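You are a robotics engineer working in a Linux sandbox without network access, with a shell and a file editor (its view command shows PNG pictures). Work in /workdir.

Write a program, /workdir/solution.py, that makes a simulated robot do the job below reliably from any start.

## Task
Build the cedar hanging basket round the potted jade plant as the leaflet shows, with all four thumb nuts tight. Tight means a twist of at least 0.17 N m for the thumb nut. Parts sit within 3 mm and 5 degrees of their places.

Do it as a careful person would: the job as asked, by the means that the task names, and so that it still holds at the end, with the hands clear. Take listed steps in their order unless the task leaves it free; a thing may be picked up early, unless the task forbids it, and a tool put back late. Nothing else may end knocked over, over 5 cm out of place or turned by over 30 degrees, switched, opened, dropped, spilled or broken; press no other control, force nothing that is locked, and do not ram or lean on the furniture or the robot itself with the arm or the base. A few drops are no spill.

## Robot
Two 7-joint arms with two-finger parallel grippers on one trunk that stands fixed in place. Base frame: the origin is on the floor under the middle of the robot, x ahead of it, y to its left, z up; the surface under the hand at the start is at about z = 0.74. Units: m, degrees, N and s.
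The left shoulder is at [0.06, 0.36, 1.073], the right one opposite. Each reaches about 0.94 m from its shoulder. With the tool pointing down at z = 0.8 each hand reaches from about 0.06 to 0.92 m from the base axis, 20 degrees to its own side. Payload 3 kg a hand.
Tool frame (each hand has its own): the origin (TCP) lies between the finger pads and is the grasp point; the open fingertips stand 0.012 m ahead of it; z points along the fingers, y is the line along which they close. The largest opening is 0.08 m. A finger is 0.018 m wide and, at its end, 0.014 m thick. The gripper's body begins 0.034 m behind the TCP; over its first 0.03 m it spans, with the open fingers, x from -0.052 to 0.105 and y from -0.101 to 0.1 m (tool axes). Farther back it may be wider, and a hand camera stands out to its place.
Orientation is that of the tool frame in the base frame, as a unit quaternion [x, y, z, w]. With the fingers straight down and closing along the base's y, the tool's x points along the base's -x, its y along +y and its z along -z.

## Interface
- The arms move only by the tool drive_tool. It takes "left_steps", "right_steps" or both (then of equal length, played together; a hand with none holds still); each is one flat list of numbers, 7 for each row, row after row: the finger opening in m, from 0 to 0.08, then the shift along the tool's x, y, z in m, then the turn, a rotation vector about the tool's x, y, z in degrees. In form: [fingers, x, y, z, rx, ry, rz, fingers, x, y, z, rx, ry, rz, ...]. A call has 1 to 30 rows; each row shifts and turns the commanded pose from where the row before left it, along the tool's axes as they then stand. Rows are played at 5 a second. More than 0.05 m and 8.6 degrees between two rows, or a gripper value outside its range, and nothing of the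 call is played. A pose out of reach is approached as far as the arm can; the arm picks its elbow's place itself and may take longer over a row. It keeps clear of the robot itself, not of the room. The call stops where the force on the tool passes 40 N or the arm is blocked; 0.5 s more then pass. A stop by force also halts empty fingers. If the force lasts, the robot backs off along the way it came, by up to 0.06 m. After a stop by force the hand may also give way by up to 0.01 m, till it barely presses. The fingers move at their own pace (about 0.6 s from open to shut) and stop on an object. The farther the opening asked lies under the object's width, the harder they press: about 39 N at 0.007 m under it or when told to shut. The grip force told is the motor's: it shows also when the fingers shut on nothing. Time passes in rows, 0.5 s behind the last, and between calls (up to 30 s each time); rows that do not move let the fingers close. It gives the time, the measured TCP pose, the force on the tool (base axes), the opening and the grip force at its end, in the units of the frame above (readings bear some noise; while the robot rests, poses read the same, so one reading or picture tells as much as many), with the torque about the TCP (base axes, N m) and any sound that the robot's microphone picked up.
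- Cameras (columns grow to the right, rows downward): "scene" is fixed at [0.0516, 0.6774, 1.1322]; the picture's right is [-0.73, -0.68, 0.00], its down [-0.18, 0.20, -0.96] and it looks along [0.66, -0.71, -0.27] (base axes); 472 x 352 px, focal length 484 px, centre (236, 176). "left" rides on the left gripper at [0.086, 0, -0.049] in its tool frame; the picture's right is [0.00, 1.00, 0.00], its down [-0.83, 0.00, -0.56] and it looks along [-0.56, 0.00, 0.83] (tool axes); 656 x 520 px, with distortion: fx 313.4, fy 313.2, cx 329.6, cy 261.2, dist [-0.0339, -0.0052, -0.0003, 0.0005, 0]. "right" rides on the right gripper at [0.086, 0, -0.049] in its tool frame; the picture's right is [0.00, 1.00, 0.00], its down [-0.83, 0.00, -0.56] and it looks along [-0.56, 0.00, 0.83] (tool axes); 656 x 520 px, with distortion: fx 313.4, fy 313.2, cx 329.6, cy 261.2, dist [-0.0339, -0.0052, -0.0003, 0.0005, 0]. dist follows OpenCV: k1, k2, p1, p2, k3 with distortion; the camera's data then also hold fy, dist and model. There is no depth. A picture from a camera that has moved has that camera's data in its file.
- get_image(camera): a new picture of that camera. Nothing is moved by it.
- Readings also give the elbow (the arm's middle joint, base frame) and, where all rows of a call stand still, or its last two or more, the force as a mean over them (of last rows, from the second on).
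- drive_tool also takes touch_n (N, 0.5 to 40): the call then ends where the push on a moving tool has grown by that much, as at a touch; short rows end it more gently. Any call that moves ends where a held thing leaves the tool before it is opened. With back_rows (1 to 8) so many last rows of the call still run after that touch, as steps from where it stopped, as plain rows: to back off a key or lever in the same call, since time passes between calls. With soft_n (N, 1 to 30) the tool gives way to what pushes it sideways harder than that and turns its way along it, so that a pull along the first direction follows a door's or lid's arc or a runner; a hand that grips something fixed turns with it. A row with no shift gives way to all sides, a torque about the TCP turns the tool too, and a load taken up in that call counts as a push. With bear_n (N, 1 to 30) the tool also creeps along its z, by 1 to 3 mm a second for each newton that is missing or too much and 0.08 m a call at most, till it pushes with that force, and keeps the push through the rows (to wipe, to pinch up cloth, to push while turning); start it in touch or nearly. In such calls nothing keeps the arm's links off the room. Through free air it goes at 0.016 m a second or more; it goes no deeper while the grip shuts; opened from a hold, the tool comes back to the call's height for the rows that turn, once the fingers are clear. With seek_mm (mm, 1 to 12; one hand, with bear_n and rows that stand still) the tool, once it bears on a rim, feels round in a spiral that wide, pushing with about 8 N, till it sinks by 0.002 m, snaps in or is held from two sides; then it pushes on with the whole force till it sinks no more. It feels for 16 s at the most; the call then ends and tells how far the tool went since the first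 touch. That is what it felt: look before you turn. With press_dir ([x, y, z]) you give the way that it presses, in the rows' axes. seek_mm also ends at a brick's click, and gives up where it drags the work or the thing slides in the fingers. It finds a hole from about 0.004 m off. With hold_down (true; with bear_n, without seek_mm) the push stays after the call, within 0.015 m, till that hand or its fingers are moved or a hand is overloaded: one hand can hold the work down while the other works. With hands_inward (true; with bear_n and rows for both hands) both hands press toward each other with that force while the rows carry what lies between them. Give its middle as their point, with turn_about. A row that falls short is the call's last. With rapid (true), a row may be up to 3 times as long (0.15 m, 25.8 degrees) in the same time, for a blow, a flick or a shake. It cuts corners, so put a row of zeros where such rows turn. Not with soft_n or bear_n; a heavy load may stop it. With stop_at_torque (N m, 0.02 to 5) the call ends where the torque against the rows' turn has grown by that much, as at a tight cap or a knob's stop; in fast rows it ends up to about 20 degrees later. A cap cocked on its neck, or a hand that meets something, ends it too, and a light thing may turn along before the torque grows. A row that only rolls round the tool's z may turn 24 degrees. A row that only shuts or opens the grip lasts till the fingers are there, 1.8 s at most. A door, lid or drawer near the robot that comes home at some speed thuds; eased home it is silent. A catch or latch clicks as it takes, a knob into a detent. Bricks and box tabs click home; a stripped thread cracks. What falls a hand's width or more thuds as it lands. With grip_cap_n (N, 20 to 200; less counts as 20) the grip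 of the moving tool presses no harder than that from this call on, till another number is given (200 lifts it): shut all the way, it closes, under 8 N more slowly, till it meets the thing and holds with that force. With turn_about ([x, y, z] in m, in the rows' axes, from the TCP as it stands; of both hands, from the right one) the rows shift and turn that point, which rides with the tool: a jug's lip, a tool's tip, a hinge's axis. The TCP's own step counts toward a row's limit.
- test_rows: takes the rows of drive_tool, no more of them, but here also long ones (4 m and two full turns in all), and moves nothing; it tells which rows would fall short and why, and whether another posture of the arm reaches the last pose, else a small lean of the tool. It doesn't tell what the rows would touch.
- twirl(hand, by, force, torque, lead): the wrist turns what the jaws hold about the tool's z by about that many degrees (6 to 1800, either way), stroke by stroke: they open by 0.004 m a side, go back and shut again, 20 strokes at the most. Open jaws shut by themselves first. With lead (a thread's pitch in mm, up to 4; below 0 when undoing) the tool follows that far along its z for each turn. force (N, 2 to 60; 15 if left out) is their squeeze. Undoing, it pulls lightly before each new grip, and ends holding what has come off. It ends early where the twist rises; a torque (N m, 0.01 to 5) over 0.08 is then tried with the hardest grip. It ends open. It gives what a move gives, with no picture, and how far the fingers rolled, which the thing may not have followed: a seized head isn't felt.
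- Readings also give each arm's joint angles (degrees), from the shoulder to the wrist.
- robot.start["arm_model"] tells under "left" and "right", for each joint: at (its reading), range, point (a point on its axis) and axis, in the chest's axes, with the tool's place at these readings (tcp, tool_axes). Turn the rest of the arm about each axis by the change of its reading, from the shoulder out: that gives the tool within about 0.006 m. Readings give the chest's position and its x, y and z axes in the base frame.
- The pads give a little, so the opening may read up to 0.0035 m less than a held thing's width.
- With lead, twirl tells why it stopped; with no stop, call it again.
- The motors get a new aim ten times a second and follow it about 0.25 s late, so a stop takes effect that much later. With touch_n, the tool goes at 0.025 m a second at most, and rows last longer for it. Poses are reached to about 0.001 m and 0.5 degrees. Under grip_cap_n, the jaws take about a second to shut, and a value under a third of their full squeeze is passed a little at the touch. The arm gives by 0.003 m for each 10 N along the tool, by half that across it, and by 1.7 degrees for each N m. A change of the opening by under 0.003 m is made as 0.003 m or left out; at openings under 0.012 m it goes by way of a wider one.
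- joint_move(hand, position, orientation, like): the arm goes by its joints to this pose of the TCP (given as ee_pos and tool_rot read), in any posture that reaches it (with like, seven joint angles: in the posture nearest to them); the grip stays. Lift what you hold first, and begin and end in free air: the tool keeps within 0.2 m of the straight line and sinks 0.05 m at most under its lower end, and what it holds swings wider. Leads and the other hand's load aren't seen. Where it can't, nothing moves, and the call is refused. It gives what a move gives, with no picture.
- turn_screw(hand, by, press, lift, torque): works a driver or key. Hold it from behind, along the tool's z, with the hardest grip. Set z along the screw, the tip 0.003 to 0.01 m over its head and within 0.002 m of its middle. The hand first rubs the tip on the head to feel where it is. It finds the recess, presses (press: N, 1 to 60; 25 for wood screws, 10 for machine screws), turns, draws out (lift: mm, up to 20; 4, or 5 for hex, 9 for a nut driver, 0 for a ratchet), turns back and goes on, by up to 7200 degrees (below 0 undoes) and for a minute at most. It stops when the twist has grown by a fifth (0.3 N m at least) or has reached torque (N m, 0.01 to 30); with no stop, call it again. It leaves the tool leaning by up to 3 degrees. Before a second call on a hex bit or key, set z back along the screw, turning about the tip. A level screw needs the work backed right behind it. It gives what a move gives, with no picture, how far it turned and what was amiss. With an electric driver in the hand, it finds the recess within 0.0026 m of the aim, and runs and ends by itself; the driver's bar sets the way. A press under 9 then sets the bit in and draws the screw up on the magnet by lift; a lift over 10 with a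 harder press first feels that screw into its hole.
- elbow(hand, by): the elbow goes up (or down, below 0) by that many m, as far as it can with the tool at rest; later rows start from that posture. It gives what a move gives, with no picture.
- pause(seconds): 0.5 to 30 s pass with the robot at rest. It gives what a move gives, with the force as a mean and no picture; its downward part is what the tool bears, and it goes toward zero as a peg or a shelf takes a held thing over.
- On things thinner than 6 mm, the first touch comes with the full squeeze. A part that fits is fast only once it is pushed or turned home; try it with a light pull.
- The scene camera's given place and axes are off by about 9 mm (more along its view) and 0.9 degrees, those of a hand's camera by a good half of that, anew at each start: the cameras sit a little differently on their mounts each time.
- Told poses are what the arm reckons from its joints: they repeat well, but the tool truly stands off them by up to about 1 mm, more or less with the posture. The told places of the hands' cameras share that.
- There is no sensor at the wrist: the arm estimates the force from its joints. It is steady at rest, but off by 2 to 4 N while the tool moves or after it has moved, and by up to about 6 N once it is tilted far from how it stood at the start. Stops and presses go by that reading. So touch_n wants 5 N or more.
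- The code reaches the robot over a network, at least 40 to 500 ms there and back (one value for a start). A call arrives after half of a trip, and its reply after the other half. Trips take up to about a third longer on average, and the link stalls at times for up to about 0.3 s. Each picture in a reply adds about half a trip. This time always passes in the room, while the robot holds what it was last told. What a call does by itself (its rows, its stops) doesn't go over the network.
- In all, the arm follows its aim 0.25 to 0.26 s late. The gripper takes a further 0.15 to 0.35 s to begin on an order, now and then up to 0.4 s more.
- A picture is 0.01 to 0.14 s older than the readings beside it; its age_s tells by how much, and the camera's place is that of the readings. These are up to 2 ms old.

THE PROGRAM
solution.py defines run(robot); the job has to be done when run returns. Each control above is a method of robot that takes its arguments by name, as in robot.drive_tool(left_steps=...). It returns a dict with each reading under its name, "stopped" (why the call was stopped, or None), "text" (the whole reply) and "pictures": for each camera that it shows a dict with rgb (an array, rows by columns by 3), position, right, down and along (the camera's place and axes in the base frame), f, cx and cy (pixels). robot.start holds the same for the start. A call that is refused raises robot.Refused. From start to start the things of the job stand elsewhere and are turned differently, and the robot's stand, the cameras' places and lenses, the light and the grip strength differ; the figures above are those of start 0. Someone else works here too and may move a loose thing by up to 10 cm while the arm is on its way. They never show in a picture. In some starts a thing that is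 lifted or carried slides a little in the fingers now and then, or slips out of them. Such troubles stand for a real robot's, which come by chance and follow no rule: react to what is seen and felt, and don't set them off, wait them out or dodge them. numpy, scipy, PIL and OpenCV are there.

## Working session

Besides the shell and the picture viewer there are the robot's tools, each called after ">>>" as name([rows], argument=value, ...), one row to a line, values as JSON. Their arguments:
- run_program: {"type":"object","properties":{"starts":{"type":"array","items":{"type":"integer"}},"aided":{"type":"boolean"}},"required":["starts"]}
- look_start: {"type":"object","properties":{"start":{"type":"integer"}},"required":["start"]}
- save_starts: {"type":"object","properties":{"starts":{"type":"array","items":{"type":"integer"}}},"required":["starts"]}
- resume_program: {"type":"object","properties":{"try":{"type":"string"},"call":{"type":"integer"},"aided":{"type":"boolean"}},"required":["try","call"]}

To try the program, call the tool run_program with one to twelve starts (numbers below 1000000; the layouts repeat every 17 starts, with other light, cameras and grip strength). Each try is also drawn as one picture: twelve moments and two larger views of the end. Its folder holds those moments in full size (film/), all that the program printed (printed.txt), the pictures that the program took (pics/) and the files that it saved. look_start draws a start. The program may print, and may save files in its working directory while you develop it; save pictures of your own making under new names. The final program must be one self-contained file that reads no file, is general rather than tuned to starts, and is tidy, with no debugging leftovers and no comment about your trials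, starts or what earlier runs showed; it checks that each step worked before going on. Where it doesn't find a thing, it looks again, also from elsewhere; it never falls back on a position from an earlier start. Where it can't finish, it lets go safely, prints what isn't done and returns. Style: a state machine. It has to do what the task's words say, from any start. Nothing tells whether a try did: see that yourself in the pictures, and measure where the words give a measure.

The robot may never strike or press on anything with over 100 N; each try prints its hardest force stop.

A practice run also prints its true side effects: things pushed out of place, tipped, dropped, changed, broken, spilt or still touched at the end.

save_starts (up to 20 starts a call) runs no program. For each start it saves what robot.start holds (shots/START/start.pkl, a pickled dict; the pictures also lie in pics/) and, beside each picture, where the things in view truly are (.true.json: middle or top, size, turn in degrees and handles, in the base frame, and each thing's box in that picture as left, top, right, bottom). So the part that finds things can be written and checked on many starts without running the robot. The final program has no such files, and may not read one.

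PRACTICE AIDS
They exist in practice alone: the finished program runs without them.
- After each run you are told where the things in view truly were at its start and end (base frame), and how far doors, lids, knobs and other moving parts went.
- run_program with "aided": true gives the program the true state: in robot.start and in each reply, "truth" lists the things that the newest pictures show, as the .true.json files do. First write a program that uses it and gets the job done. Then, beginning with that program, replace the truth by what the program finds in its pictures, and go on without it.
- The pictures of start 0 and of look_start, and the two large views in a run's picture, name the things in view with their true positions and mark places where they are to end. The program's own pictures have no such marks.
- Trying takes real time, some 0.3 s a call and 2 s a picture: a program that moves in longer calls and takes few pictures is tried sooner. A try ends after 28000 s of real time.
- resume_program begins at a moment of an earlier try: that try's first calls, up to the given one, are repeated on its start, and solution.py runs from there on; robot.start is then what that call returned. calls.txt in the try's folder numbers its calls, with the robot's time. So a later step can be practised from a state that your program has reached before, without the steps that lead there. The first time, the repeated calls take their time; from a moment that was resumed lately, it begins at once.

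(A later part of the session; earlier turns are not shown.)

```bash
cd /workdir; cat src/30_skills.py src/40_job.py
```

```text
# ---------------------------------------------------------------- handling things

STANDING = (0.01, 0.01, 0.001, 0, 0, 6.0)
KNOWN = (0.003, 0.003, 0.001, 0, 0, 1.5)
SEATED = (0.002, 0.002, 0.002, 2.0, 2.0, 2.0)
IN_HAND = {SLAT: (0.003, 0.0004, 0.002, 1.0, 4.0, 1.0), PLANT: (0.001, 0.001, 0.002, 3.0, 4.0, 0),
           HANGER: (0.002, 0.0004, 0.002, 1.5, 4.0, 2.0), NUT: (0.0007, 0.0003, 0.0015, 0.5, 3.0, 0)}
# The points of a part that lead the way onto the rods or into the ring, and how well they have to be lined up.
LEADS = {SLAT: (np.array([[-ROD_OFFSET, 0, -0.01], [ROD_OFFSET, 0, -0.01]]), 0.0011), PLANT: (np.zeros((1, 3)), 0.0012),
         HANGER: (CORNERS, 0.0011), NUT: (np.array([[0, 0, -0.008]]), 0.0007)}
THREAD_PITCH = 0.001
THREAD_LENGTH = 0.006                 # a nut drops onto its rod till it stands this far above its seat
TIGHT_TWIST = 0.3


class Hands:
    """What the hands do. Each skill checks its result and raises Trouble if it is not as it should be."""

    def __init__(self, world):
        self.world = world

    # ------------------------------------------------------------ going and looking

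    def follow_route(self, arm, tool):
        *corners, tool = self.world.route(arm, tool)
        arm.go(*corners)
        arm.raise_elbow()
        if corners[-1].gap(tool)[0] > 0.001:
            arm.go(tool)

    def park(self, arm):
        if arm.aim.gap(arm.parking)[0] > 0.02:
            self.follow_route(arm, arm.parking)

    def travel(self, arm, tool):
        for other in self.world.arms:
            if other is not arm:
                self.park(other)
        self.follow_route(arm, tool)

    def locate(self, thing, views, give=STANDING, least=0.4):
        """Fits a thing to the views, of which the last one has to show it."""
        before, scene = thing.pose, self.world.standing
        share, count = fit(thing, views[-1:], scene, give, (0.008, 0.004, 0.002))
        if share < least or count < 10:
            thing.pose = before
            raise Trouble("the %s is not where it should be" % thing.shape.name)
        fit(thing, views, scene, give, (0.003, 0.0015))

    def watch(self, arm):
        """A picture in which the load's pose in the hand is measured anew."""
        view, load = arm.look(), arm.load
        before = load.place
        share, _ = fit(load, [view], self.world.standing, IN_HAND[load.shape], (0.008, 0.004, 0.002, 0.0015), frame=view.tool)
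        if share < 0.35:
            load.place = before
            raise Trouble("the %s has shifted in the hand" % load.shape.name)
        view.held = [Thing(load.shape, load.pose)]
        return view

    # ------------------------------------------------------------ taking and letting go

    def reach_for(self, move):
        """Brings the open fingers down to their grip, by eye."""
        arm, thing, grip = move.arm, move.thing, move.grip
        arm.opening = grip.opening
        self.travel(arm, (thing.pose @ grip.pose).raised(HOVER))
        views = [arm.look()]
        give = STANDING if thing.pose.tilt < 1 else ANYHOW
        self.locate(thing, views, give)
        for _ in range(2):
            tool = thing.pose @ grip.pose
            if self.world.access(arm, tool, grip.opening, self.world.room(thing), -0.0015) != []:
                raise Trouble("the way to the %s is not free" % thing.shape.name)
            way = [tool.raised(0.035), tool] if len(views) == 1 else [tool]
            if not arm.move(*way, step=0.005, rest=3, touch_n=9):
                raise Trouble("the hand met something on its way to the %s" % thing.shape.name)
            arm.aim = arm.pose
            views.append(arm.look())
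            self.locate(thing, views, give)
            if np.all(np.array(arm.pose.gap(thing.pose @ grip.pose)) < (0.0025, 2.0)):
                break

    def grasp(self, arm, width):
        arm.jaws(0.0)
        if abs(arm.width - width) > 0.003:
            raise Trouble("the fingers did not close on what they should")

    def take(self, move):
        arm, thing = move.arm, move.thing
        self.reach_for(move)
        nominal = move.grip.pose.inverse()
        place = nominal.shifted(((arm.pose.inverse() @ thing.pose).p - nominal.p) * (1, 0, 1))
        self.grasp(arm, move.grip.width)
        arm.load, thing.base, thing.place = thing, arm, place
        arm.go(arm.aim.raised(0.02), step=0.005)

    def let_go(self, arm, opening):
        """Opens the fingers and draws the hand back up."""
        if arm.load:
            arm.load.rest_on(None)
            arm.load = None
        arm.play([opening, opening] + arm.chain.path(arm.aim, arm.aim.raised(0.02), 0.01))
        arm.go(arm.chain.within(arm.aim.raised(HOVER - 0.02)))

    def tool_for(self, arm, pose):
        """The tool's pose that puts the load at a pose."""
        return pose @ arm.load.pose.inverse() @ arm.aim

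    def set_down(self, arm, goal, opening):
        thing = arm.load
        self.travel(arm, self.tool_for(arm, goal.raised(0.02)))
        self.watch(arm)
        arm.go(self.tool_for(arm, goal.raised(0.006)))
        arm.move(arm.aim.shifted((goal.p[2] - thing.pose.p[2] - 0.001) * UP), step=0.002, rest=1, touch_n=6)
        self.let_go(arm, opening)
        thing.pose = flat_pose(*thing.pose.p[:2], goal.p[2], thing.pose.yaw)
        self.locate(thing, [arm.look()])

    # ------------------------------------------------------------ moving things on the table

    def perform(self, move):
        """Carries out a move that prepares the building."""
        arm, thing, grip = move.arm, move.thing, move.grip
        if grip.use is Use.SLIDE:
            self.slide(move)
        elif grip.use is Use.RAKE:
            self.rake(move)
        else:
            self.take(move)
            self.set_down(arm, move.goal, grip.opening)

    def slide(self, move):
        arm, floor = move.arm, move.thing
        self.reach_for(move)
        self.grasp(arm, move.grip.width)
        hold = floor.pose.inverse() @ arm.aim
        way = [pose @ hold for pose in self.world.sweep(move.goal)]
        arrived = arm.play([pose for a, b in zip(way, way[1:]) for pose in arm.chain.path(a, b, 0.016, 4.0)] + way[-1:] * 2)
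        floor.pose = flat_pose(*(arm.pose @ hold.inverse()).p[:2], self.world.level, (arm.pose @ hold.inverse()).yaw)
        self.let_go(arm, move.grip.opening)
        self.locate(floor, [arm.look()])
        if not arrived:
            raise Trouble("the basket stuck on its way")
        self.world.goal = None

    def rake(self, move):
        arm, slat = move.arm, move.thing
        shift = at_height(move.goal.p - slat.pose.p, 0)
        self.reach_for(move)
        arm.move(arm.aim.shifted(shift), step=0.005, rest=1, touch_n=15)
        arm.go(arm.aim.shifted(-0.004 * unit(shift)), step=0.005)
        slat.pose = slat.pose.shifted(shift - 0.003 * unit(shift))
        arm.go(arm.chain.within(arm.aim.raised(HOVER)))
        self.locate(slat, [arm.look()])

    # ------------------------------------------------------------ building parts in

    def line_up(self, arm, seat):
        """Brings the load to just above the rods' tips, over its seat (a pose in the floor's frame).

        Returns the level shift that is still to be made on the way down.
        """
        load, floor = arm.load, self.world.floor
        leads, tolerance = LEADS[load.shape]
        entry = seat.raised(ROD_TOP - seat.p[2] - load.shape.low[2])
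        over = self.tool_for(arm, (floor.pose @ entry).raised(0.015))
        aside = {SLAT: at_height(floor.pose.p - over.p, 0), NUT: 0.035 * over.R[:, 1]}.get(load.shape, np.zeros(3))
        self.travel(arm, over.shifted(aside))
        views = []
        for attempt in range(5):
            if attempt:
                tool = self.tool_for(arm, self.corrected(load, (floor.pose @ entry).raised(0.004)))
                arm.go(tool.raised(0.01), tool, step=0.02)
            views = views[:1] + [self.watch(arm)]
            self.locate(floor, views, KNOWN)
            misses = ((floor.pose @ entry)(leads) - load.pose(leads)) * (1, 1, 0)
            if attempt and np.linalg.norm(misses, axis=1).max() < tolerance:
                break
        return 0.6 * misses.mean(0)

    @staticmethod
    def corrected(load, goal):
        """The goal, but with as much of the load's present turn as is too small for the wrist to set right."""
        twist = load.pose.twist_to(goal)
        twist[3:5] *= np.degrees(np.linalg.norm(twist[3:5])) > 0.8
        twist[5] *= load.shape is not NUT and abs(np.degrees(twist[5])) > 0.25
        return load.pose.nudged(twist)

    def build_in(self, move):
        """Takes a slat, the plant or the hanger and lowers it into its seat."""
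        arm, part, floor = move.arm, move.thing, self.world.floor
        seat = floor.pose.inverse() @ move.goal
        self.take(move)
        miss = self.line_up(arm, seat)
        held = part.place
        free = arm.move(arm.aim.shifted(miss - 0.014 * UP), step=0.002, rest=3, touch_n=9)
        self.watch(arm)
        if not free or held.gap(part.place)[1] > 2.0:
            raise Trouble("the %s caught on its way in" % part.shape.name)
        for above, step in ((0.004, 0.005), (-0.001, 0.002)):
            drop = (floor.pose @ seat).p[2] + above - part.pose.p[2]
            if drop < 0 and not arm.move(arm.aim.raised(drop), step=step, rest=2, touch_n=9):
                break
        if part.pose.p[2] - (floor.pose @ seat).p[2] > 0.005:
            raise Trouble("the %s stuck above its seat" % part.shape.name)
        self.let_go(arm, move.grip.opening)
        part.pose = flat_pose(*part.pose.p[:2], (floor.pose @ seat).p[2], part.pose.yaw)
        view = arm.look()
        self.locate(floor, [view], KNOWN)
        self.locate(part, [view], KNOWN if part.shape is PLANT else SEATED)
        if not self.world.settle(part):
            raise Trouble("the %s does not sit in its seat" % part.shape.name)

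    def start_nut(self, move):
        """Takes a nut and sets it on its rod."""
        arm, nut, floor = move.arm, move.thing, self.world.floor
        seat = floor.pose.inverse() @ move.goal
        self.take(move)
        miss = self.line_up(arm, seat)
        depth = (floor.pose @ seat).p[2] + THREAD_LENGTH - nut.pose.p[2]
        arm.move(arm.aim.shifted(at_height(miss, depth - 0.001)), step=0.0015, rest=2, touch_n=7)
        if nut.pose.p[2] - (floor.pose @ seat).p[2] > THREAD_LENGTH + 0.0025:
            arm.play([arm.aim] * 2, bear_n=8, seek_mm=3, press_dir=[float(v) for v in -UP @ arm.aim.R])
        self.watch(arm)
        if nut.pose.p[2] - (floor.pose @ seat).p[2] > THREAD_LENGTH + 0.0025:
            raise Trouble("the nut did not go onto its rod")
        nut.rest_on(floor)
        arm.load = None

    def tighten(self, nut, stroke):
        """Turns a nut down, stroke by stroke, till it holds the twist. The hand stands at the nut."""
        arm = stroke.arm
        seat = min(SEATS[NUT], key=lambda seat: seat.gap(nut.place)[0])
        start, turned = nut.pose.p, 0.0

        def tool(yaw):
            return Pose(start + (0.009 - THREAD_PITCH * min(turned / 360, 6)) * UP, tool_axes(yaw, NUT_PITCH))

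        while turned < 8 * 360:
            arm.play([0.035] + arm.chain.path(arm.aim, tool(stroke.high)) + [tool(stroke.high), 0.0])
            if abs(arm.width - 0.0245) > 0.003:
                raise Trouble("the fingers did not close on the nut")
            pace = 8.0 if turned < 4.3 * 360 else 3.0
            free = arm.move(tool(stroke.low), turn=pace, rest=1, stop_at_torque=TIGHT_TWIST)
            turned += wrap(stroke.high - arm.pose.yaw - 180)
            if not free:
                break
        else:
            raise Trouble("the nut does not tighten")
        self.let_go(arm, 0.035)
        nut.place = Pose(seat.p)
        self.locate(nut, [arm.look()], SEATED)
        self.world.tight.append(nut)


# ---------------------------------------------------------------- the job

# Where each hand looks from to take stock: x, y, z, yaw and pitch of the tool.
SURVEY = {"left": [(0.48, 0.16, 1.05, 0, 25), (0.62, 0.15, 1.06, 0, 10), (0.58, 0.10, 1.03, 55, 0), (0.58, 0.10, 1.03, 0, -5),
                   (0.58, 0.10, 1.03, -70, 0), (0.60, 0.10, 1.03, -130, 10), (0.68, 0.10, 1.03, -185, 0),
                   (0.74, 0.12, 1.08, -180, 25)],
          "right": [(0.50, -0.32, 1.05, 0, 25), (0.62, -0.42, 1.08, 0, 10), (0.66, -0.52, 1.08, 50, 10),
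                    (0.72, -0.25, 1.08, -55, 10), (0.58, -0.08, 1.03, -55, 0), (0.58, -0.08, 1.03, 0, -5),
                    (0.58, -0.04, 1.03, 70, 0), (0.60, -0.04, 1.03, 130, 10), (0.68, -0.04, 1.03, 185, 0),
                    (0.74, -0.32, 1.08, 170, 25)]}
NOMINAL_LEVEL = 0.74
MOST_TROUBLES = 25


class State(Enum):
    SURVEY = "find the parts"
    SITE = "bring the basket's floor within reach"
    SLATS = "stack the slats"
    PLANT = "set the plant in the ring"
    HANGER = "put the hanger on the rods"
    NUTS = "put the nuts on and tighten them"
    CHECK = "check the basket"
    RECOVER = "free the hands"
    STOP = "stand clear"
    DONE = "done"


class Job:
    """The state machine. Each state is a method of its name that returns the next state."""

    def __init__(self, robot):
        self.robot = robot
        self.arms = [Arm(robot, name) for name in HANDS]
        self.world = self.hands = None
        self.troubles = 0

    def run(self, state=State.SURVEY):
        while state is not State.DONE:
            try:
                state = getattr(self, state.name.lower())()
            except (Trouble, self.robot.Refused) as trouble:
                print("Trouble (%s): %s" % (state.value, trouble))
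                self.troubles += 1
                state = State.DONE if state is State.STOP else State.RECOVER if self.troubles < MOST_TROUBLES else State.STOP

    def look_round(self, arm):
        """One hand's views of the table."""
        lift = max([thing.cloud[:, 2].max() - 0.99 for thing in self.world.things] + [0.0]) if self.world else 0.0
        poses = [arm.chain.within(Pose((x, y, z + lift), tool_axes(yaw, pitch))) for x, y, z, yaw, pitch in SURVEY[arm.name]]
        views = []
        arm.opening = OPEN
        for pose in poses:
            if self.world:
                self.hands.travel(arm, pose)
            else:
                arm.go(pose)
            views.append(arm.look())
        return views

    def survey(self):
        views, levels = [], []
        for arm, other in zip(self.arms, self.arms[::-1]):
            if not self.world:
                other.go(Pose(at_height(other.aim.p, 1.12), other.aim.R), other.parking)
                arm.go(Pose(at_height(arm.aim.p, 1.08), arm.aim.R))
            own = self.look_round(arm)
            levels.append(self.world.level if self.world else calibrate(arm.lens, own, NOMINAL_LEVEL))
            views += own
        if None in levels:
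            raise Trouble("the cameras could not be calibrated")
        finder = Finder(views, float(np.mean(levels)))
        things = finder.kit(self.world.things if self.world else [])
        missing = [shape.name for shape in KIT if sum(thing.shape is shape for thing in things) < KIT[shape]]
        if missing:
            raise Trouble("not found: " + ", ".join(missing))
        if self.world:
            self.world.things = things
        else:
            self.world = World(self.arms, finder.level, things, *finder.surroundings(things))
            self.hands = Hands(self.world)
        return State.SITE

    def site(self):
        world = self.world
        if world.built(HANGER) or world.workable(world.floor.pose):
            world.goal = None
            move = None if world.built() else world.tidy()
        else:
            move = world.toward_site()
        if move is None:
            return State.SLATS
        self.hands.perform(move)
        return State.SITE

    def build(self, shape, state, following):
        """One move toward building in all parts of a kind."""
        if not self.world.loose(shape):
            return following
        move, direct = self.world.toward(self.world.loose(shape), self.world.seat_goals(shape))
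        (self.hands.build_in if direct else self.hands.perform)(move)
        return state

    def slats(self):
        return self.build(SLAT, State.SLATS, State.PLANT)

    def plant(self):
        return self.build(PLANT, State.PLANT, State.HANGER)

    def hanger(self):
        return self.build(HANGER, State.HANGER, State.NUTS)

    def nuts(self):
        world = self.world
        if not world.loose(NUT):
            return State.CHECK
        seat, strokes = world.next_rod()
        move, direct = world.toward(world.loose(NUT), world.nut_goals(seat, strokes))
        if direct:
            self.hands.start_nut(move)
            self.hands.tighten(move.thing, next(stroke for stroke in strokes if stroke.arm is move.arm))
        else:
            self.hands.perform(move)
        return State.NUTS

    def check(self):
        return State.STOP

    def recover(self):
        for arm in self.arms if self.world else []:
            load = arm.load
            if load and arm.width > 0.003:
                arm.go(arm.aim.raised(0.02), step=0.005)
                spot = next(spot for spot in self.world.spots(load, False) if
                            self.world.access(arm, self.hands.tool_for(arm, spot), arm.width + 0.014, self.world.room(load)) == [])
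                self.hands.set_down(arm, spot, arm.width + 0.012)
            elif arm.aim.p[2] < 1.0 or load:
                self.hands.let_go(arm, max(arm.width + 0.008 * (arm.opening == 0), 0.02))
        return State.SURVEY

    def stop(self):
        for arm in self.arms if self.world else []:
            self.hands.park(arm)
        return State.DONE


def run(robot):
    Job(robot).run()
```

```bash
cd /workdir; cat src/10_core.py src/12_shapes.py src/15_view.py src/16_fit.py
```

```text
from collections import namedtuple
from enum import Enum
from itertools import product

import cv2
import numpy as np
from scipy import ndimage
from scipy.optimize import least_squares
from scipy.spatial.transform import Rotation

HANDS = ("left", "right")
UP = np.array([0.0, 0.0, 1.0])
DOWN = np.diag([-1.0, 1.0, -1.0])     # tool axes: fingers down, camera on the robot's side
OPEN = 0.08


# ---------------------------------------------------------------- poses

def spin(axis, degrees):
    """Rotation matrix about the x, y or z axis."""
    c, s = np.cos(np.radians(degrees)), np.sin(np.radians(degrees))
    i, j = {"x": (1, 2), "y": (2, 0), "z": (0, 1)}[axis]
    R = np.eye(3)
    R[i, i], R[i, j], R[j, i], R[j, j] = c, -s, s, c
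    return R


def rotation(vector):
    return cv2.Rodrigues(np.asarray(vector, float).reshape(3, 1))[0]


def rotvec(R):
    return Rotation.from_matrix(R).as_rotvec()


def wrap(degrees, period=360.0):
    return (degrees + period / 2) % period - period / 2


def bearing(v):
    return float(np.degrees(np.arctan2(v[1], v[0])))


def heading(degrees):
    return spin("z", degrees)[:, 0]


def unit(v):
    return v / np.maximum(np.linalg.norm(v, axis=-1, keepdims=True), 1e-12)


def cross(a, b):
    return np.array([a[1] * b[2] - a[2] * b[1], a[2] * b[0] - a[0] * b[2], a[0] * b[1] - a[1] * b[0]])


def at_height(p, z):
    return np.array([p[0], p[1], z])


def tool_axes(yaw, pitch=0.0, roll=0.0):
    """Fingers down, the camera on the side opposite to `yaw`; a positive pitch raises the camera."""
    return spin("z", yaw) @ spin("x", roll) @ spin("y", pitch) @ DOWN


class Pose:
    """A rigid frame: origin p and axes R."""

    def __init__(self, p, R=None):
        self.p = np.array(p, float)
        self.R = np.eye(3) if R is None else np.array(R, float)

    def __matmul__(self, other):
        return Pose(self.p + self.R @ other.p, self.R @ other.R)

    def __call__(self, points):
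        return np.asarray(points) @ self.R.T + self.p

    def inverse(self):
        return Pose(-self.R.T @ self.p, self.R.T)

    def shifted(self, shift):
        return Pose(self.p + shift, self.R)

    def raised(self, dz):
        return self.shifted(dz * UP)

    def nudged(self, twist):
        """Shifted and turned about its own origin, both along the outer axes."""
        return Pose(self.p + twist[:3], rotation(twist[3:]) @ self.R)

    def twist_to(self, other):
        return np.r_[other.p - self.p, rotvec(other.R @ self.R.T)]

    def gap(self, other):
        twist = self.twist_to(other)
        return np.linalg.norm(twist[:3]), np.degrees(np.linalg.norm(twist[3:]))

    @property
    def yaw(self):
        return bearing(self.R[:, 0])

    @property
    def tilt(self):
        return float(np.degrees(np.arccos(np.clip(self.R[2, 2], -1, 1))))


def flat_pose(x, y, z, yaw):
    return Pose([x, y, z], spin("z", yaw))


# ---------------------------------------------------------------- the things of the job

SLAT_SIDE = 0.02
ROD_OFFSET = 0.08                     # the rods stand at plus or minus this, both ways, from the floor's middle
ROD_TOP = 0.107
BOARD_TOP = 0.012
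RAIL_TOP = 0.032
STACK_TOP = RAIL_TOP + 3 * SLAT_SIDE
EYE_THICKNESS = 0.003
NUT_HEIGHT = 0.016
CORNERS = ROD_OFFSET * np.array([[1.0, 1, 0], [-1, 1, 0], [-1, -1, 0], [1, -1, 0]])

# For each material: the map in which it stands out, and by how much at least (grey levels; below 0 if darker).
CONTRASTS = {"wood": ("warm", 14), "brass": ("gold", 18), "pot": ("lush", 6), "steel": ("blue", 22),
             "iron": ("red", -10), "hole": ("red", -22), "soil": ("lush", -6)}


def box_surface(low, high, spacing=0.005):
    lines = [np.linspace(a, b, max(2, int(np.ceil((b - a) / spacing)) + 1)) for a, b in zip(low, high)]
    points = np.stack(np.meshgrid(*lines, indexing="ij"), -1).reshape(-1, 3)
    return points[((points == np.array(low)) | (points == np.array(high))).any(1)]


def circle(axis, count):
    """Unit vectors all round an axis."""
    first = unit(np.cross(axis, np.eye(3)[np.argmin(np.abs(axis))]))
    angles = np.linspace(0, 2 * np.pi, count, endpoint=False)[:, None]
    return np.cos(angles) * first + np.sin(angles) * np.cross(axis, first)


def middles(length, spacing):
    count = max(2, int(round(length / spacing)))
    return (np.arange(count)[:, None] + 0.5) / count


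class Block:
    """A box along the axes of its thing."""

    def __init__(self, material, middle, size):
        self.material, self.middle, self.half = material, np.array(middle, float), np.array(size, float) / 2
        points, along, faces = [], [], []
        for i, a, b in np.ndindex(3, 2, 2):
            normals = np.eye(3)[[(i + 1) % 3, (i + 2) % 3]] * [[2 * a - 1], [2 * b - 1]]
            steps = (2 * middles(2 * self.half[i], 0.007) - 1) * np.eye(3)[i]
            points.append(self.middle + (normals.sum(0) + steps) * self.half)
            along += [np.eye(3)[i]] * len(steps)
            faces += [normals] * len(steps)
        self.points, self.along, self.faces = np.vstack(points), np.array(along), np.array(faces)

    def surface(self):
        return box_surface(self.middle - self.half, self.middle + self.half, 0.007)

    def outline(self, eye):
        """Points on the outline as seen from `eye`, the way it runs there, and the way outward."""
        facing = np.einsum("nfi,ni->nf", self.faces, eye - self.points) > 0
        edge = facing[:, 0] != facing[:, 1]
        return self.points[edge], self.along[edge], self.faces[edge].sum(1)

    def depth(self, eye, rays):
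        ends = (self.middle - eye + self.half * [[[-1]], [[1]]]) / rays
        enter, leave = ends.min(0).max(1), ends.max(0).min(1)
        return np.where((enter < leave) & (enter > 0), enter, np.inf)


class Bar:
    """A cylinder or cone from a to b."""

    def __init__(self, material, a, b, radius, end_radius=None):
        self.material, self.a, self.b, self.radius = material, np.array(a, float), np.array(b, float), radius
        self.length = np.linalg.norm(self.b - self.a)
        self.axis = (self.b - self.a) / self.length
        self.flare = 0.0 if end_radius is None else (end_radius - radius) / self.length
        self.round = circle(self.axis, int(np.clip(radius / 0.0005, 8, 48)))

    def skin(self, along, outward):
        return self.a + along * self.axis + (self.radius + self.flare * along) * outward

    def surface(self):
        along = np.linspace(0, self.length, int(self.length / 0.007) + 2)
        lids = [self.a + end * self.axis + share * (self.radius + self.flare * end) * self.round[::3]
                for end in (0, self.length) for share in np.arange(0, self.radius - 0.004, 0.008) / self.radius]
        return np.vstack([self.skin(s, self.round) for s in along] + lids)

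    def outline(self, eye):
        height = (eye - self.a) @ self.axis
        across = eye - self.a - height * self.axis
        limit = self.radius + self.flare * height
        parts = [(np.empty((0, 3)),) * 3]
        if abs(limit) < np.linalg.norm(across):
            cosine = limit / np.linalg.norm(across)
            along = middles(self.length, min(0.007, self.length / 5)) * self.length
            for sine in np.sqrt(1 - cosine ** 2) * np.array([-1, 1]):
                outward = cosine * unit(across) + sine * np.cross(self.axis, unit(across)) + 0 * along
                parts.append((self.skin(along, outward), self.axis + self.flare * outward, outward))
        if self.radius > 0.0025:
            for end, way in ((0.0, -1), (self.length, 1)):
                outward = self.round[(self.round @ across > limit) != (way * (height - end) > 0)]
                parts.append((self.skin(end, outward), np.cross(self.axis, outward), outward + way * self.axis))
        return [np.vstack(column) for column in zip(*parts)]

    def depth(self, eye, rays):
        offset = eye - self.a
        start, rate = offset @ self.axis, rays @ self.axis + 1e-12
        near, far = np.sort((np.array([[0], [self.length]]) - start) / rate, 0)
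        radius = self.radius + self.flare * start
        a = 1 - rate ** 2 * (1 + self.flare ** 2)
        b = rays @ offset - rate * (start + self.flare * radius)
        c = offset @ offset - start ** 2 - radius ** 2
        best = np.full(len(rays), np.inf)
        for t in (far, np.clip(-b / np.maximum(a, 1e-9), near, far), near):
            best = np.where((a * t * t + 2 * b * t + c < 0) & (t > 0), t, best)
        return best


class Hole:
    """The mouth of a bore in a flat face."""
    material = "hole"

    def __init__(self, middle, normal, radius):
        self.middle, self.normal, self.radius = np.array(middle, float), np.array(normal, float), radius
        self.round = circle(self.normal, 16)

    def shown(self, eye):
        return np.full(len(self.round), unit(eye - self.middle) @ self.normal > 0.2)

    def outline(self, eye):
        outward = self.round[self.shown(eye)]
        return self.middle + self.radius * outward, np.cross(self.normal, outward), outward


class Brim(Hole):
    """The inner edge of the pot's rim; its near part stands out against the soil."""
    material = "soil"

    def __init__(self, middle, radius):
        super().__init__(middle, UP, radius)
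        self.round = circle(UP, 72)

    def shown(self, eye):
        return self.round @ unit(at_height(eye, 0)) > 0.85


def hoop(material, middle, axis, radius, thickness, count):
    points = np.array(middle) + radius * circle(np.array(axis, float), count)
    return [Bar(material, a, b, thickness / 2) for a, b in zip(points, np.roll(points, 1, 0))]


class Shape:
    """The form of a kind of thing, in its own frame."""

    def __init__(self, name, solids, holes=()):
        self.name, self.solids = name, solids
        self.marks = [part for part in solids if part.material in CONTRASTS] + list(holes)
        self.cloud = np.vstack([part.surface() for part in solids])
        self.low, self.high = self.cloud.min(0), self.cloud.max(0)
        self.middle = (self.low + self.high) / 2
        self.radius = np.linalg.norm(self.cloud - self.middle, axis=1).max()
        self.tall = self.high[2] - self.low[2] > 0.05


def floor_shape():
    solids = [Block(material, (0, y, (low + high) / 2), (0.199, 0.024, high - low)) for y in np.linspace(-0.08, 0.08, 6)
              for material, low, high in (("shade", 0, BOARD_TOP - 0.0005), ("wood", BOARD_TOP - 0.0005, BOARD_TOP))]
    solids += [Block("wood", (x, 0, RAIL_TOP - SLAT_SIDE / 2), (SLAT_SIDE, 0.2, SLAT_SIDE)) for x in (-0.08, 0.08)]
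    solids += hoop("ring", (0, 0, BOARD_TOP + 0.004), UP, 0.045, 0.008, 10)
    for corner in CORNERS:
        solids += [Bar("shank", corner + RAIL_TOP * UP, corner + 0.093 * UP, 0.003),
                   Bar("steel", corner + 0.093 * UP, corner + 0.102 * UP, 0.0031),
                   Bar("steel", corner + 0.102 * UP, corner + ROD_TOP * UP, 0.0031, 0.0022)]
    return Shape("floor", solids)


def hanger_shape():
    solids = [Bar("wood", 0.172 * UP, 0.208 * UP, 0.013)] + hoop("loop", 0.2245 * UP, (0, 1, 0), 0.0165, 0.004, 10)
    for corner in CORNERS:
        bends = [r * unit(corner) + z * UP for r, z in ((0.102, 0.003), (0.075, 0.003), (0.066, 0.05), (0.007, 0.172))]
        solids += [Bar("iron", corner, corner + EYE_THICKNESS * UP, 0.0105), Bar("tab", bends[0], bends[1], 0.003)]
        solids += [Bar("iron", a, b, 0.0018) for a, b in zip(bends[1:], bends[2:])]
    return Shape("hanger", solids)


FLOOR = floor_shape()
HANGER = hanger_shape()
SLAT = Shape("slat", [Block("wood", (0, 0, 0), (0.2, SLAT_SIDE, SLAT_SIDE))],
             [Hole((x, 0, z * SLAT_SIDE / 2), z * UP, 0.00375) for x in (-ROD_OFFSET, ROD_OFFSET) for z in (-1, 1)])
NUT = Shape("nut", [Bar("brass", -0.003 * UP, 0.0063 * UP, 0.0126), Bar("brass", 0.0063 * UP, 0.008 * UP, 0.0126, 0.0116),
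                    Bar("brass", -0.008 * UP, -0.003 * UP, 0.0079)],
            [Hole(z * NUT_HEIGHT / 2 * UP, z * UP, 0.0032) for z in (-1, 1)])
PLANT = Shape("plant", [Bar("tub", 0 * UP, 0.0857 * UP, 0.0355, 0.046), Bar("pot", 0.0857 * UP, 0.0915 * UP, 0.0497),
                        Bar("trunk", 0.092 * UP, 0.14 * UP, 0.008)]
              + [Block("leaves", (0, y, 0.125), (0.036, 0.032, 0.062)) for y in (-0.028, 0.028)], [Brim(0.0915 * UP, 0.0466)])
KIT = {FLOOR: 1, SLAT: 6, PLANT: 1, HANGER: 1, NUT: 4}


class Thing:
    """A part of the kit. It rides on its base: the floor once it is built in, an arm while it is held."""

    def __init__(self, shape, pose, base=None):
        self.shape, self.base = shape, base
        self.pose = pose

    @property
    def pose(self):
        return self.base.pose @ self.place if self.base else self.place

    @pose.setter
    def pose(self, pose):
        self.place = self.base.pose.inverse() @ pose if self.base else pose

    def rest_on(self, base):
        pose, self.base = self.pose, base
        self.pose = pose

    @property
    def loose(self):
        return self.base is None and self.shape is not FLOOR

    @property
    def middle(self):
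        return self.pose(self.shape.middle)

    @property
    def cloud(self):
        return self.pose(self.shape.cloud)


# ---------------------------------------------------------------- cameras

BLENDS = {"red": (1, 0, 0), "blue": (0, 0, 1), "warm": (1, 0, -1), "gold": (0, 1, -1), "lush": (-1.3, 1, 0)}


def camera_axes(picture):
    return Rotation.from_matrix(np.stack([picture["right"], picture["down"], picture["along"]], 1)).as_matrix()


class Lens:
    """What stays the same for a hand's camera: its mount in the tool frame and its colour cast."""

    def __init__(self, picture, tool):
        self.mount = tool.inverse() @ Pose(picture["position"], camera_axes(picture))
        self.told_axes = self.mount.R
        self.balance = np.ones(3, np.float32)

    def balance_on(self, views):
        """Takes the commonest colour, that of the table, for grey."""
        pixels = np.vstack([view.rgb[20:340:6, 20:-20:6].reshape(-1, 3) for view in views]) + 4.0
        tints = np.log(pixels / pixels[:, 1:2])
        tint = np.median(tints, 0)
        for _ in range(4):
            tint = np.median(tints[np.abs(tints - tint).max(1) < 0.06], 0)
        self.balance = np.exp(-tint).astype(np.float32)


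class View:
    """A picture of a hand's camera, with projection and maps of the materials in it."""

    def __init__(self, picture, tool, opening, lens):
        self.rgb = np.asarray(picture["rgb"])
        self.lens, self.opening, self.told = lens, opening, tool
        self.axes = camera_axes(picture)
        self.focal = np.array([picture["f"], picture.get("fy", picture["f"])], float)
        self.centre = np.array([picture["cx"], picture["cy"]], float) - 0.5
        self.dist = np.array(picture.get("dist", np.zeros(5)), float)
        self.size = np.array(self.rgb.shape[1::-1])
        self.maps, self.held = {}, []

    @property
    def tool(self):
        return Pose(self.told.p, self.axes @ self.lens.told_axes.T)

    @property
    def camera(self):
        return self.tool @ self.lens.mount

    def distort(self, x, y):
        k1, k2, p1, p2, k3 = self.dist
        r = x * x + y * y
        gain = 1 + r * (k1 + r * (k2 + r * k3))
        return x * gain + 2 * p1 * x * y + p2 * (r + 2 * x * x), y * gain + p1 * (r + 2 * y * y) + 2 * p2 * x * y

    def project(self, points):
        camera = self.camera
        q = (np.asarray(points) - camera.p) @ camera.R
        depth = np.maximum(q[..., 2], 1e-4)
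        x, y = self.distort(np.clip(q[..., 0] / depth, -1.4, 1.4), np.clip(q[..., 1] / depth, -1.4, 1.4))
        return np.stack([x, y], -1) * self.focal + self.centre

    def rays(self, pixels):
        wanted = (np.asarray(pixels, float) - self.centre) / self.focal
        flat = wanted.copy()
        for _ in range(6):
            flat += wanted - np.stack(self.distort(flat[..., 0], flat[..., 1]), -1)
        return np.concatenate([flat, np.ones_like(flat[..., :1])], -1) @ self.camera.R.T

    def on_plane(self, pixels, z):
        rays, eye = self.rays(pixels), self.camera.p
        return eye + rays * (z - eye[2]) / np.minimum(rays[..., 2:], -1e-6)

    def sample(self, name, pixels):
        """A map's values at pixel places (an array of rows by columns by 2); zero outside the picture."""
        pixels = np.asarray(pixels, np.float32)
        if not pixels.size:
            return pixels[..., 0]
        return cv2.remap(self.map(name), pixels[..., 0], pixels[..., 1], cv2.INTER_LINEAR)

    def at(self, name, points):
        return self.sample(name, self.project(points)[None])[0]

    def map(self, name):
        if name not in self.maps:
            self.maps[name] = np.ascontiguousarray(self.compute(name), np.float32)
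        return self.maps[name]

    def compute(self, name):
        if name == "open":
            return self.unhidden()
        colour = self.rgb * self.lens.balance
        if name in BLENDS:
            return colour @ np.float32(BLENDS[name])
        red, green, blue = np.moveaxis(cv2.GaussianBlur(colour, (0, 0), 0.8) + 4, -1, 0)
        ruddy, yellow = np.log(red / green), np.log(green / blue)
        if name == "wood":
            return (ruddy > 0.13) & (yellow > 0.03) & (yellow < 0.22 + 0.9 * ruddy) & (red > 30)
        if name == "brass":
            return (yellow > 0.3 + 0.9 * np.maximum(ruddy, 0)) & (ruddy > -0.12) & (red > 40)
        if name == "green":
            return (ruddy < -0.16) & (yellow > 0.08)
        grey = (np.abs(ruddy) < 0.09) & (np.abs(yellow - 0.01) < 0.11)
        level = np.median(green[grey & (self.map("open") > 0)]) if grey.mean() > 0.02 else 120.0
        if name == "table":
            return grey & (green > 0.5 * level) & (green < 1.45 * level)
        if name == "white":
            return (np.abs(ruddy) < 0.14) & (np.abs(yellow) < 0.25) & (green > min(1.3 * level, 225))
        if name == "wire":
            return np.clip(cv2.medianBlur(np.clip(red, 0, 255).astype(np.uint8), 21) / red - 1, 0, 0.6) * (ruddy < 0.15)
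        raise ValueError(name)

    def unhidden(self):
        """One where the hand's own fingers and body are not in the way."""
        mask = np.zeros(self.rgb.shape[:2], np.uint8)
        mask[3:-3, 3:-3] = 1
        for low, high in finger_boxes(self.opening) + [((-0.02, -0.1, -0.045), (0.02, 0.1, -0.032))]:
            corners = self.tool(box_surface(np.array(low) - 0.001, np.array(high) + 0.001, 0.01))
            cv2.fillConvexPoly(mask, cv2.convexHull(self.project(corners).astype(np.int32)), 0)
        return mask


def finger_boxes(opening):
    """Boxes (low and high corner, tool frame) round both fingers."""
    boxes = []
    for inner, outer, top, bottom, half in ((0.0, 0.0145, -0.006, 0.012, 0.009), (0.0, 0.02, -0.014, -0.006, 0.0095),
                                            (0.009, 0.027, -0.034, -0.014, 0.0105)):
        inner, outer = inner + opening / 2, outer + opening / 2
        boxes += [((-half, inner, top), (half, outer, bottom)), ((-half, -outer, top), (half, -inner, bottom))]
    return boxes


# ---------------------------------------------------------------- fitting shapes to pictures

ON_TABLE = (0.01, 0.01, 0, 0, 0, 6.0)         # how far a pose may give: m along and degrees about the base's axes
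ANYHOW = (0.01, 0.01, 0.01, 8.0, 8.0, 8.0)


def first_hits(eye, rays, things):
    """For each ray (of unit length) the depth and the material of the first thing that it meets."""
    depth, material = np.full(len(rays), np.inf), np.full(len(rays), "", "U8")
    for thing in things:
        offset = thing.middle - eye
        near = np.flatnonzero(offset @ offset - (rays @ offset) ** 2 < thing.shape.radius ** 2)
        if len(near):
            own_eye, own_rays = thing.pose.inverse()(eye), rays[near] @ thing.pose.R + 1e-12
            for part in thing.shape.solids:
                hit = part.depth(own_eye, own_rays)
                closer = hit < depth[near]
                depth[near[closer]], material[near[closer]] = hit[closer], part.material
    return depth, material


class Edges:
    """The outline of a thing where a view can show it, and how far off it the picture's own edges lie."""

    def __init__(self, thing, view, scene, reach, materials=None):
        eye, pose = view.camera.p, thing.pose
        parts = [part for part in thing.shape.marks if materials is None or part.material in materials]
        outlines = [part.outline(pose.inverse()(eye)) for part in parts]
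        points, along, outward = (np.vstack(column) @ pose.R.T for column in zip(*outlines))
        points = points + pose.p
        material = np.repeat([part.material for part in parts], [len(outline[0]) for outline in outlines])
        pixels = view.project(points)
        slopes = (view.project(points + 1e-4 * np.eye(3)[:, None]) - pixels) / 1e-4
        normals = unit(np.einsum("ni,inj->nj", along, slopes))[:, ::-1] * [1, -1]
        normals *= np.where(np.einsum("ni,inj,nj->n", outward, slopes, normals) < 0, -1, 1)[:, None]
        distance = np.linalg.norm(points - eye, axis=1)
        light = np.where(np.isin(material, ("wood", "brass")), view.sample("red", (pixels - 2.5 * normals)[None])[0] / 110, 1)
        keep = np.flatnonzero((view.sample("open", pixels[None])[0] > 0.99) & (light > 0.28))
        beside = pixels[keep] + np.where(np.isin(material[keep], ("hole", "soil")), 0, 2.0)[:, None] * normals[keep]
        depth, behind = first_hits(eye, unit(view.rays(beside)), [thing] + view.held + [t for t in scene if t is not thing])
        keep = keep[(depth > distance[keep] - 0.002) & (behind != material[keep])]
        self.material, self.pixels, self.normals = material[keep], pixels[keep], normals[keep]
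        self.scale = view.focal[0] / distance[keep]
        slope = np.einsum("inj,nj->ni", slopes[:, keep], self.normals)
        self.jacobian = np.hstack([slope, np.cross(points[keep] - pose.p, slope)])
        self.shift = np.full(len(keep), np.nan)
        for name in np.unique(self.material):
            rows = self.material == name
            spans, (chart, least) = np.clip(reach * self.scale[rows], 2.0, 30.0), CONTRASTS[name]
            least = least * np.clip(light[keep][rows], 0.45, 1)[:, None]
            self.shift[rows] = strongest_step(view, chart, least, self.pixels[rows], self.normals[rows], spans)


def strongest_step(view, name, least, pixels, normals, spans):
    """How far along each normal (pixels) a map steps down by at least `least`; NaN where it doesn't."""
    steps = np.arange(-np.ceil(spans.max()) - 2, np.ceil(spans.max()) + 2.1, 0.5)
    line = pixels[:, None] + steps[:, None] * normals[:, None]
    drop = ndimage.correlate1d(view.sample(name, line) / least, [0.25, 0.4, 0.35, 0, -0.35, -0.4, -0.25], 1)
    shown = ndimage.minimum_filter1d(view.sample("open", line), 7, 1) > 0.99
    peak = shown & (drop > 1) & (drop >= ndimage.maximum_filter1d(drop, 3, 1)) & (np.abs(steps) <= spans[:, None])
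    worth = np.where(peak, drop * np.exp(-(steps / spans[:, None]) ** 2), 0)
    best = np.clip(worth.argmax(1), 1, len(steps) - 2)
    before, top, after = (drop[np.arange(len(best)), best + k] for k in (-1, 0, 1))
    fine = 0.25 * (before - after) / np.minimum(before - 2 * top + after, -1e-6)
    return np.where(peak.any(1), steps[best] + fine, np.nan)


def fit(thing, views, scene=(), give=ON_TABLE, reaches=(0.006, 0.003, 0.0015), materials=None, frame=None):
    """Moves a thing's pose till its outline lies on the edges in the views; it gives along and about `frame`.

    Returns the share of the visible outline that found an edge, and the number of visible outline points.
    """
    frame = frame or Pose(thing.pose.p)
    give = np.kron(np.eye(2), frame.R) * np.r_[give[:3], np.radians(give[3:])]
    give[:3] += np.cross(give[3:].T, thing.pose.p - frame.p).T
    moved, share, count = np.zeros(6), 0.0, 0
    for reach in reaches:
        edges = [Edges(thing, view, scene, reach, materials) for view in views]
        shift, scale = (np.concatenate([getattr(e, name) for e in edges] + [[]]) for name in ("shift", "scale"))
        found, count = np.isfinite(shift), len(shift)
        if found.sum() < 6:
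            return 0.0, count
        jacobian = np.vstack([e.jacobian for e in edges])[found] @ give
        shift, scale = shift[found], scale[found]
        step = np.zeros(6)
        for slack in np.geomspace(0.6, 0.15, 6):
            weight = 1 / (1 + ((jacobian @ step - shift) / np.maximum(0.6, slack * reach * scale)) ** 2)
            step = np.linalg.solve(jacobian.T * weight @ jacobian + np.eye(6), jacobian.T * weight @ shift - moved)
        thing.pose, moved = thing.pose.nudged(give @ step), moved + step
        share = np.sum(np.abs(jacobian @ step - shift) < np.maximum(1.2, 0.001 * scale)) / count
    return share, count


def best_views(thing, views, count=6):
    """The views that show most of a thing, and largest."""
    def worth(view):
        points = thing.pose(thing.shape.cloud[::max(1, len(thing.shape.cloud) // 60)])
        return view.at("open", points).mean() ** 2 / np.linalg.norm(view.camera.p - thing.middle)
    return [view for view in sorted(views, key=worth, reverse=True)[:count] if worth(view) > 0.1]
```

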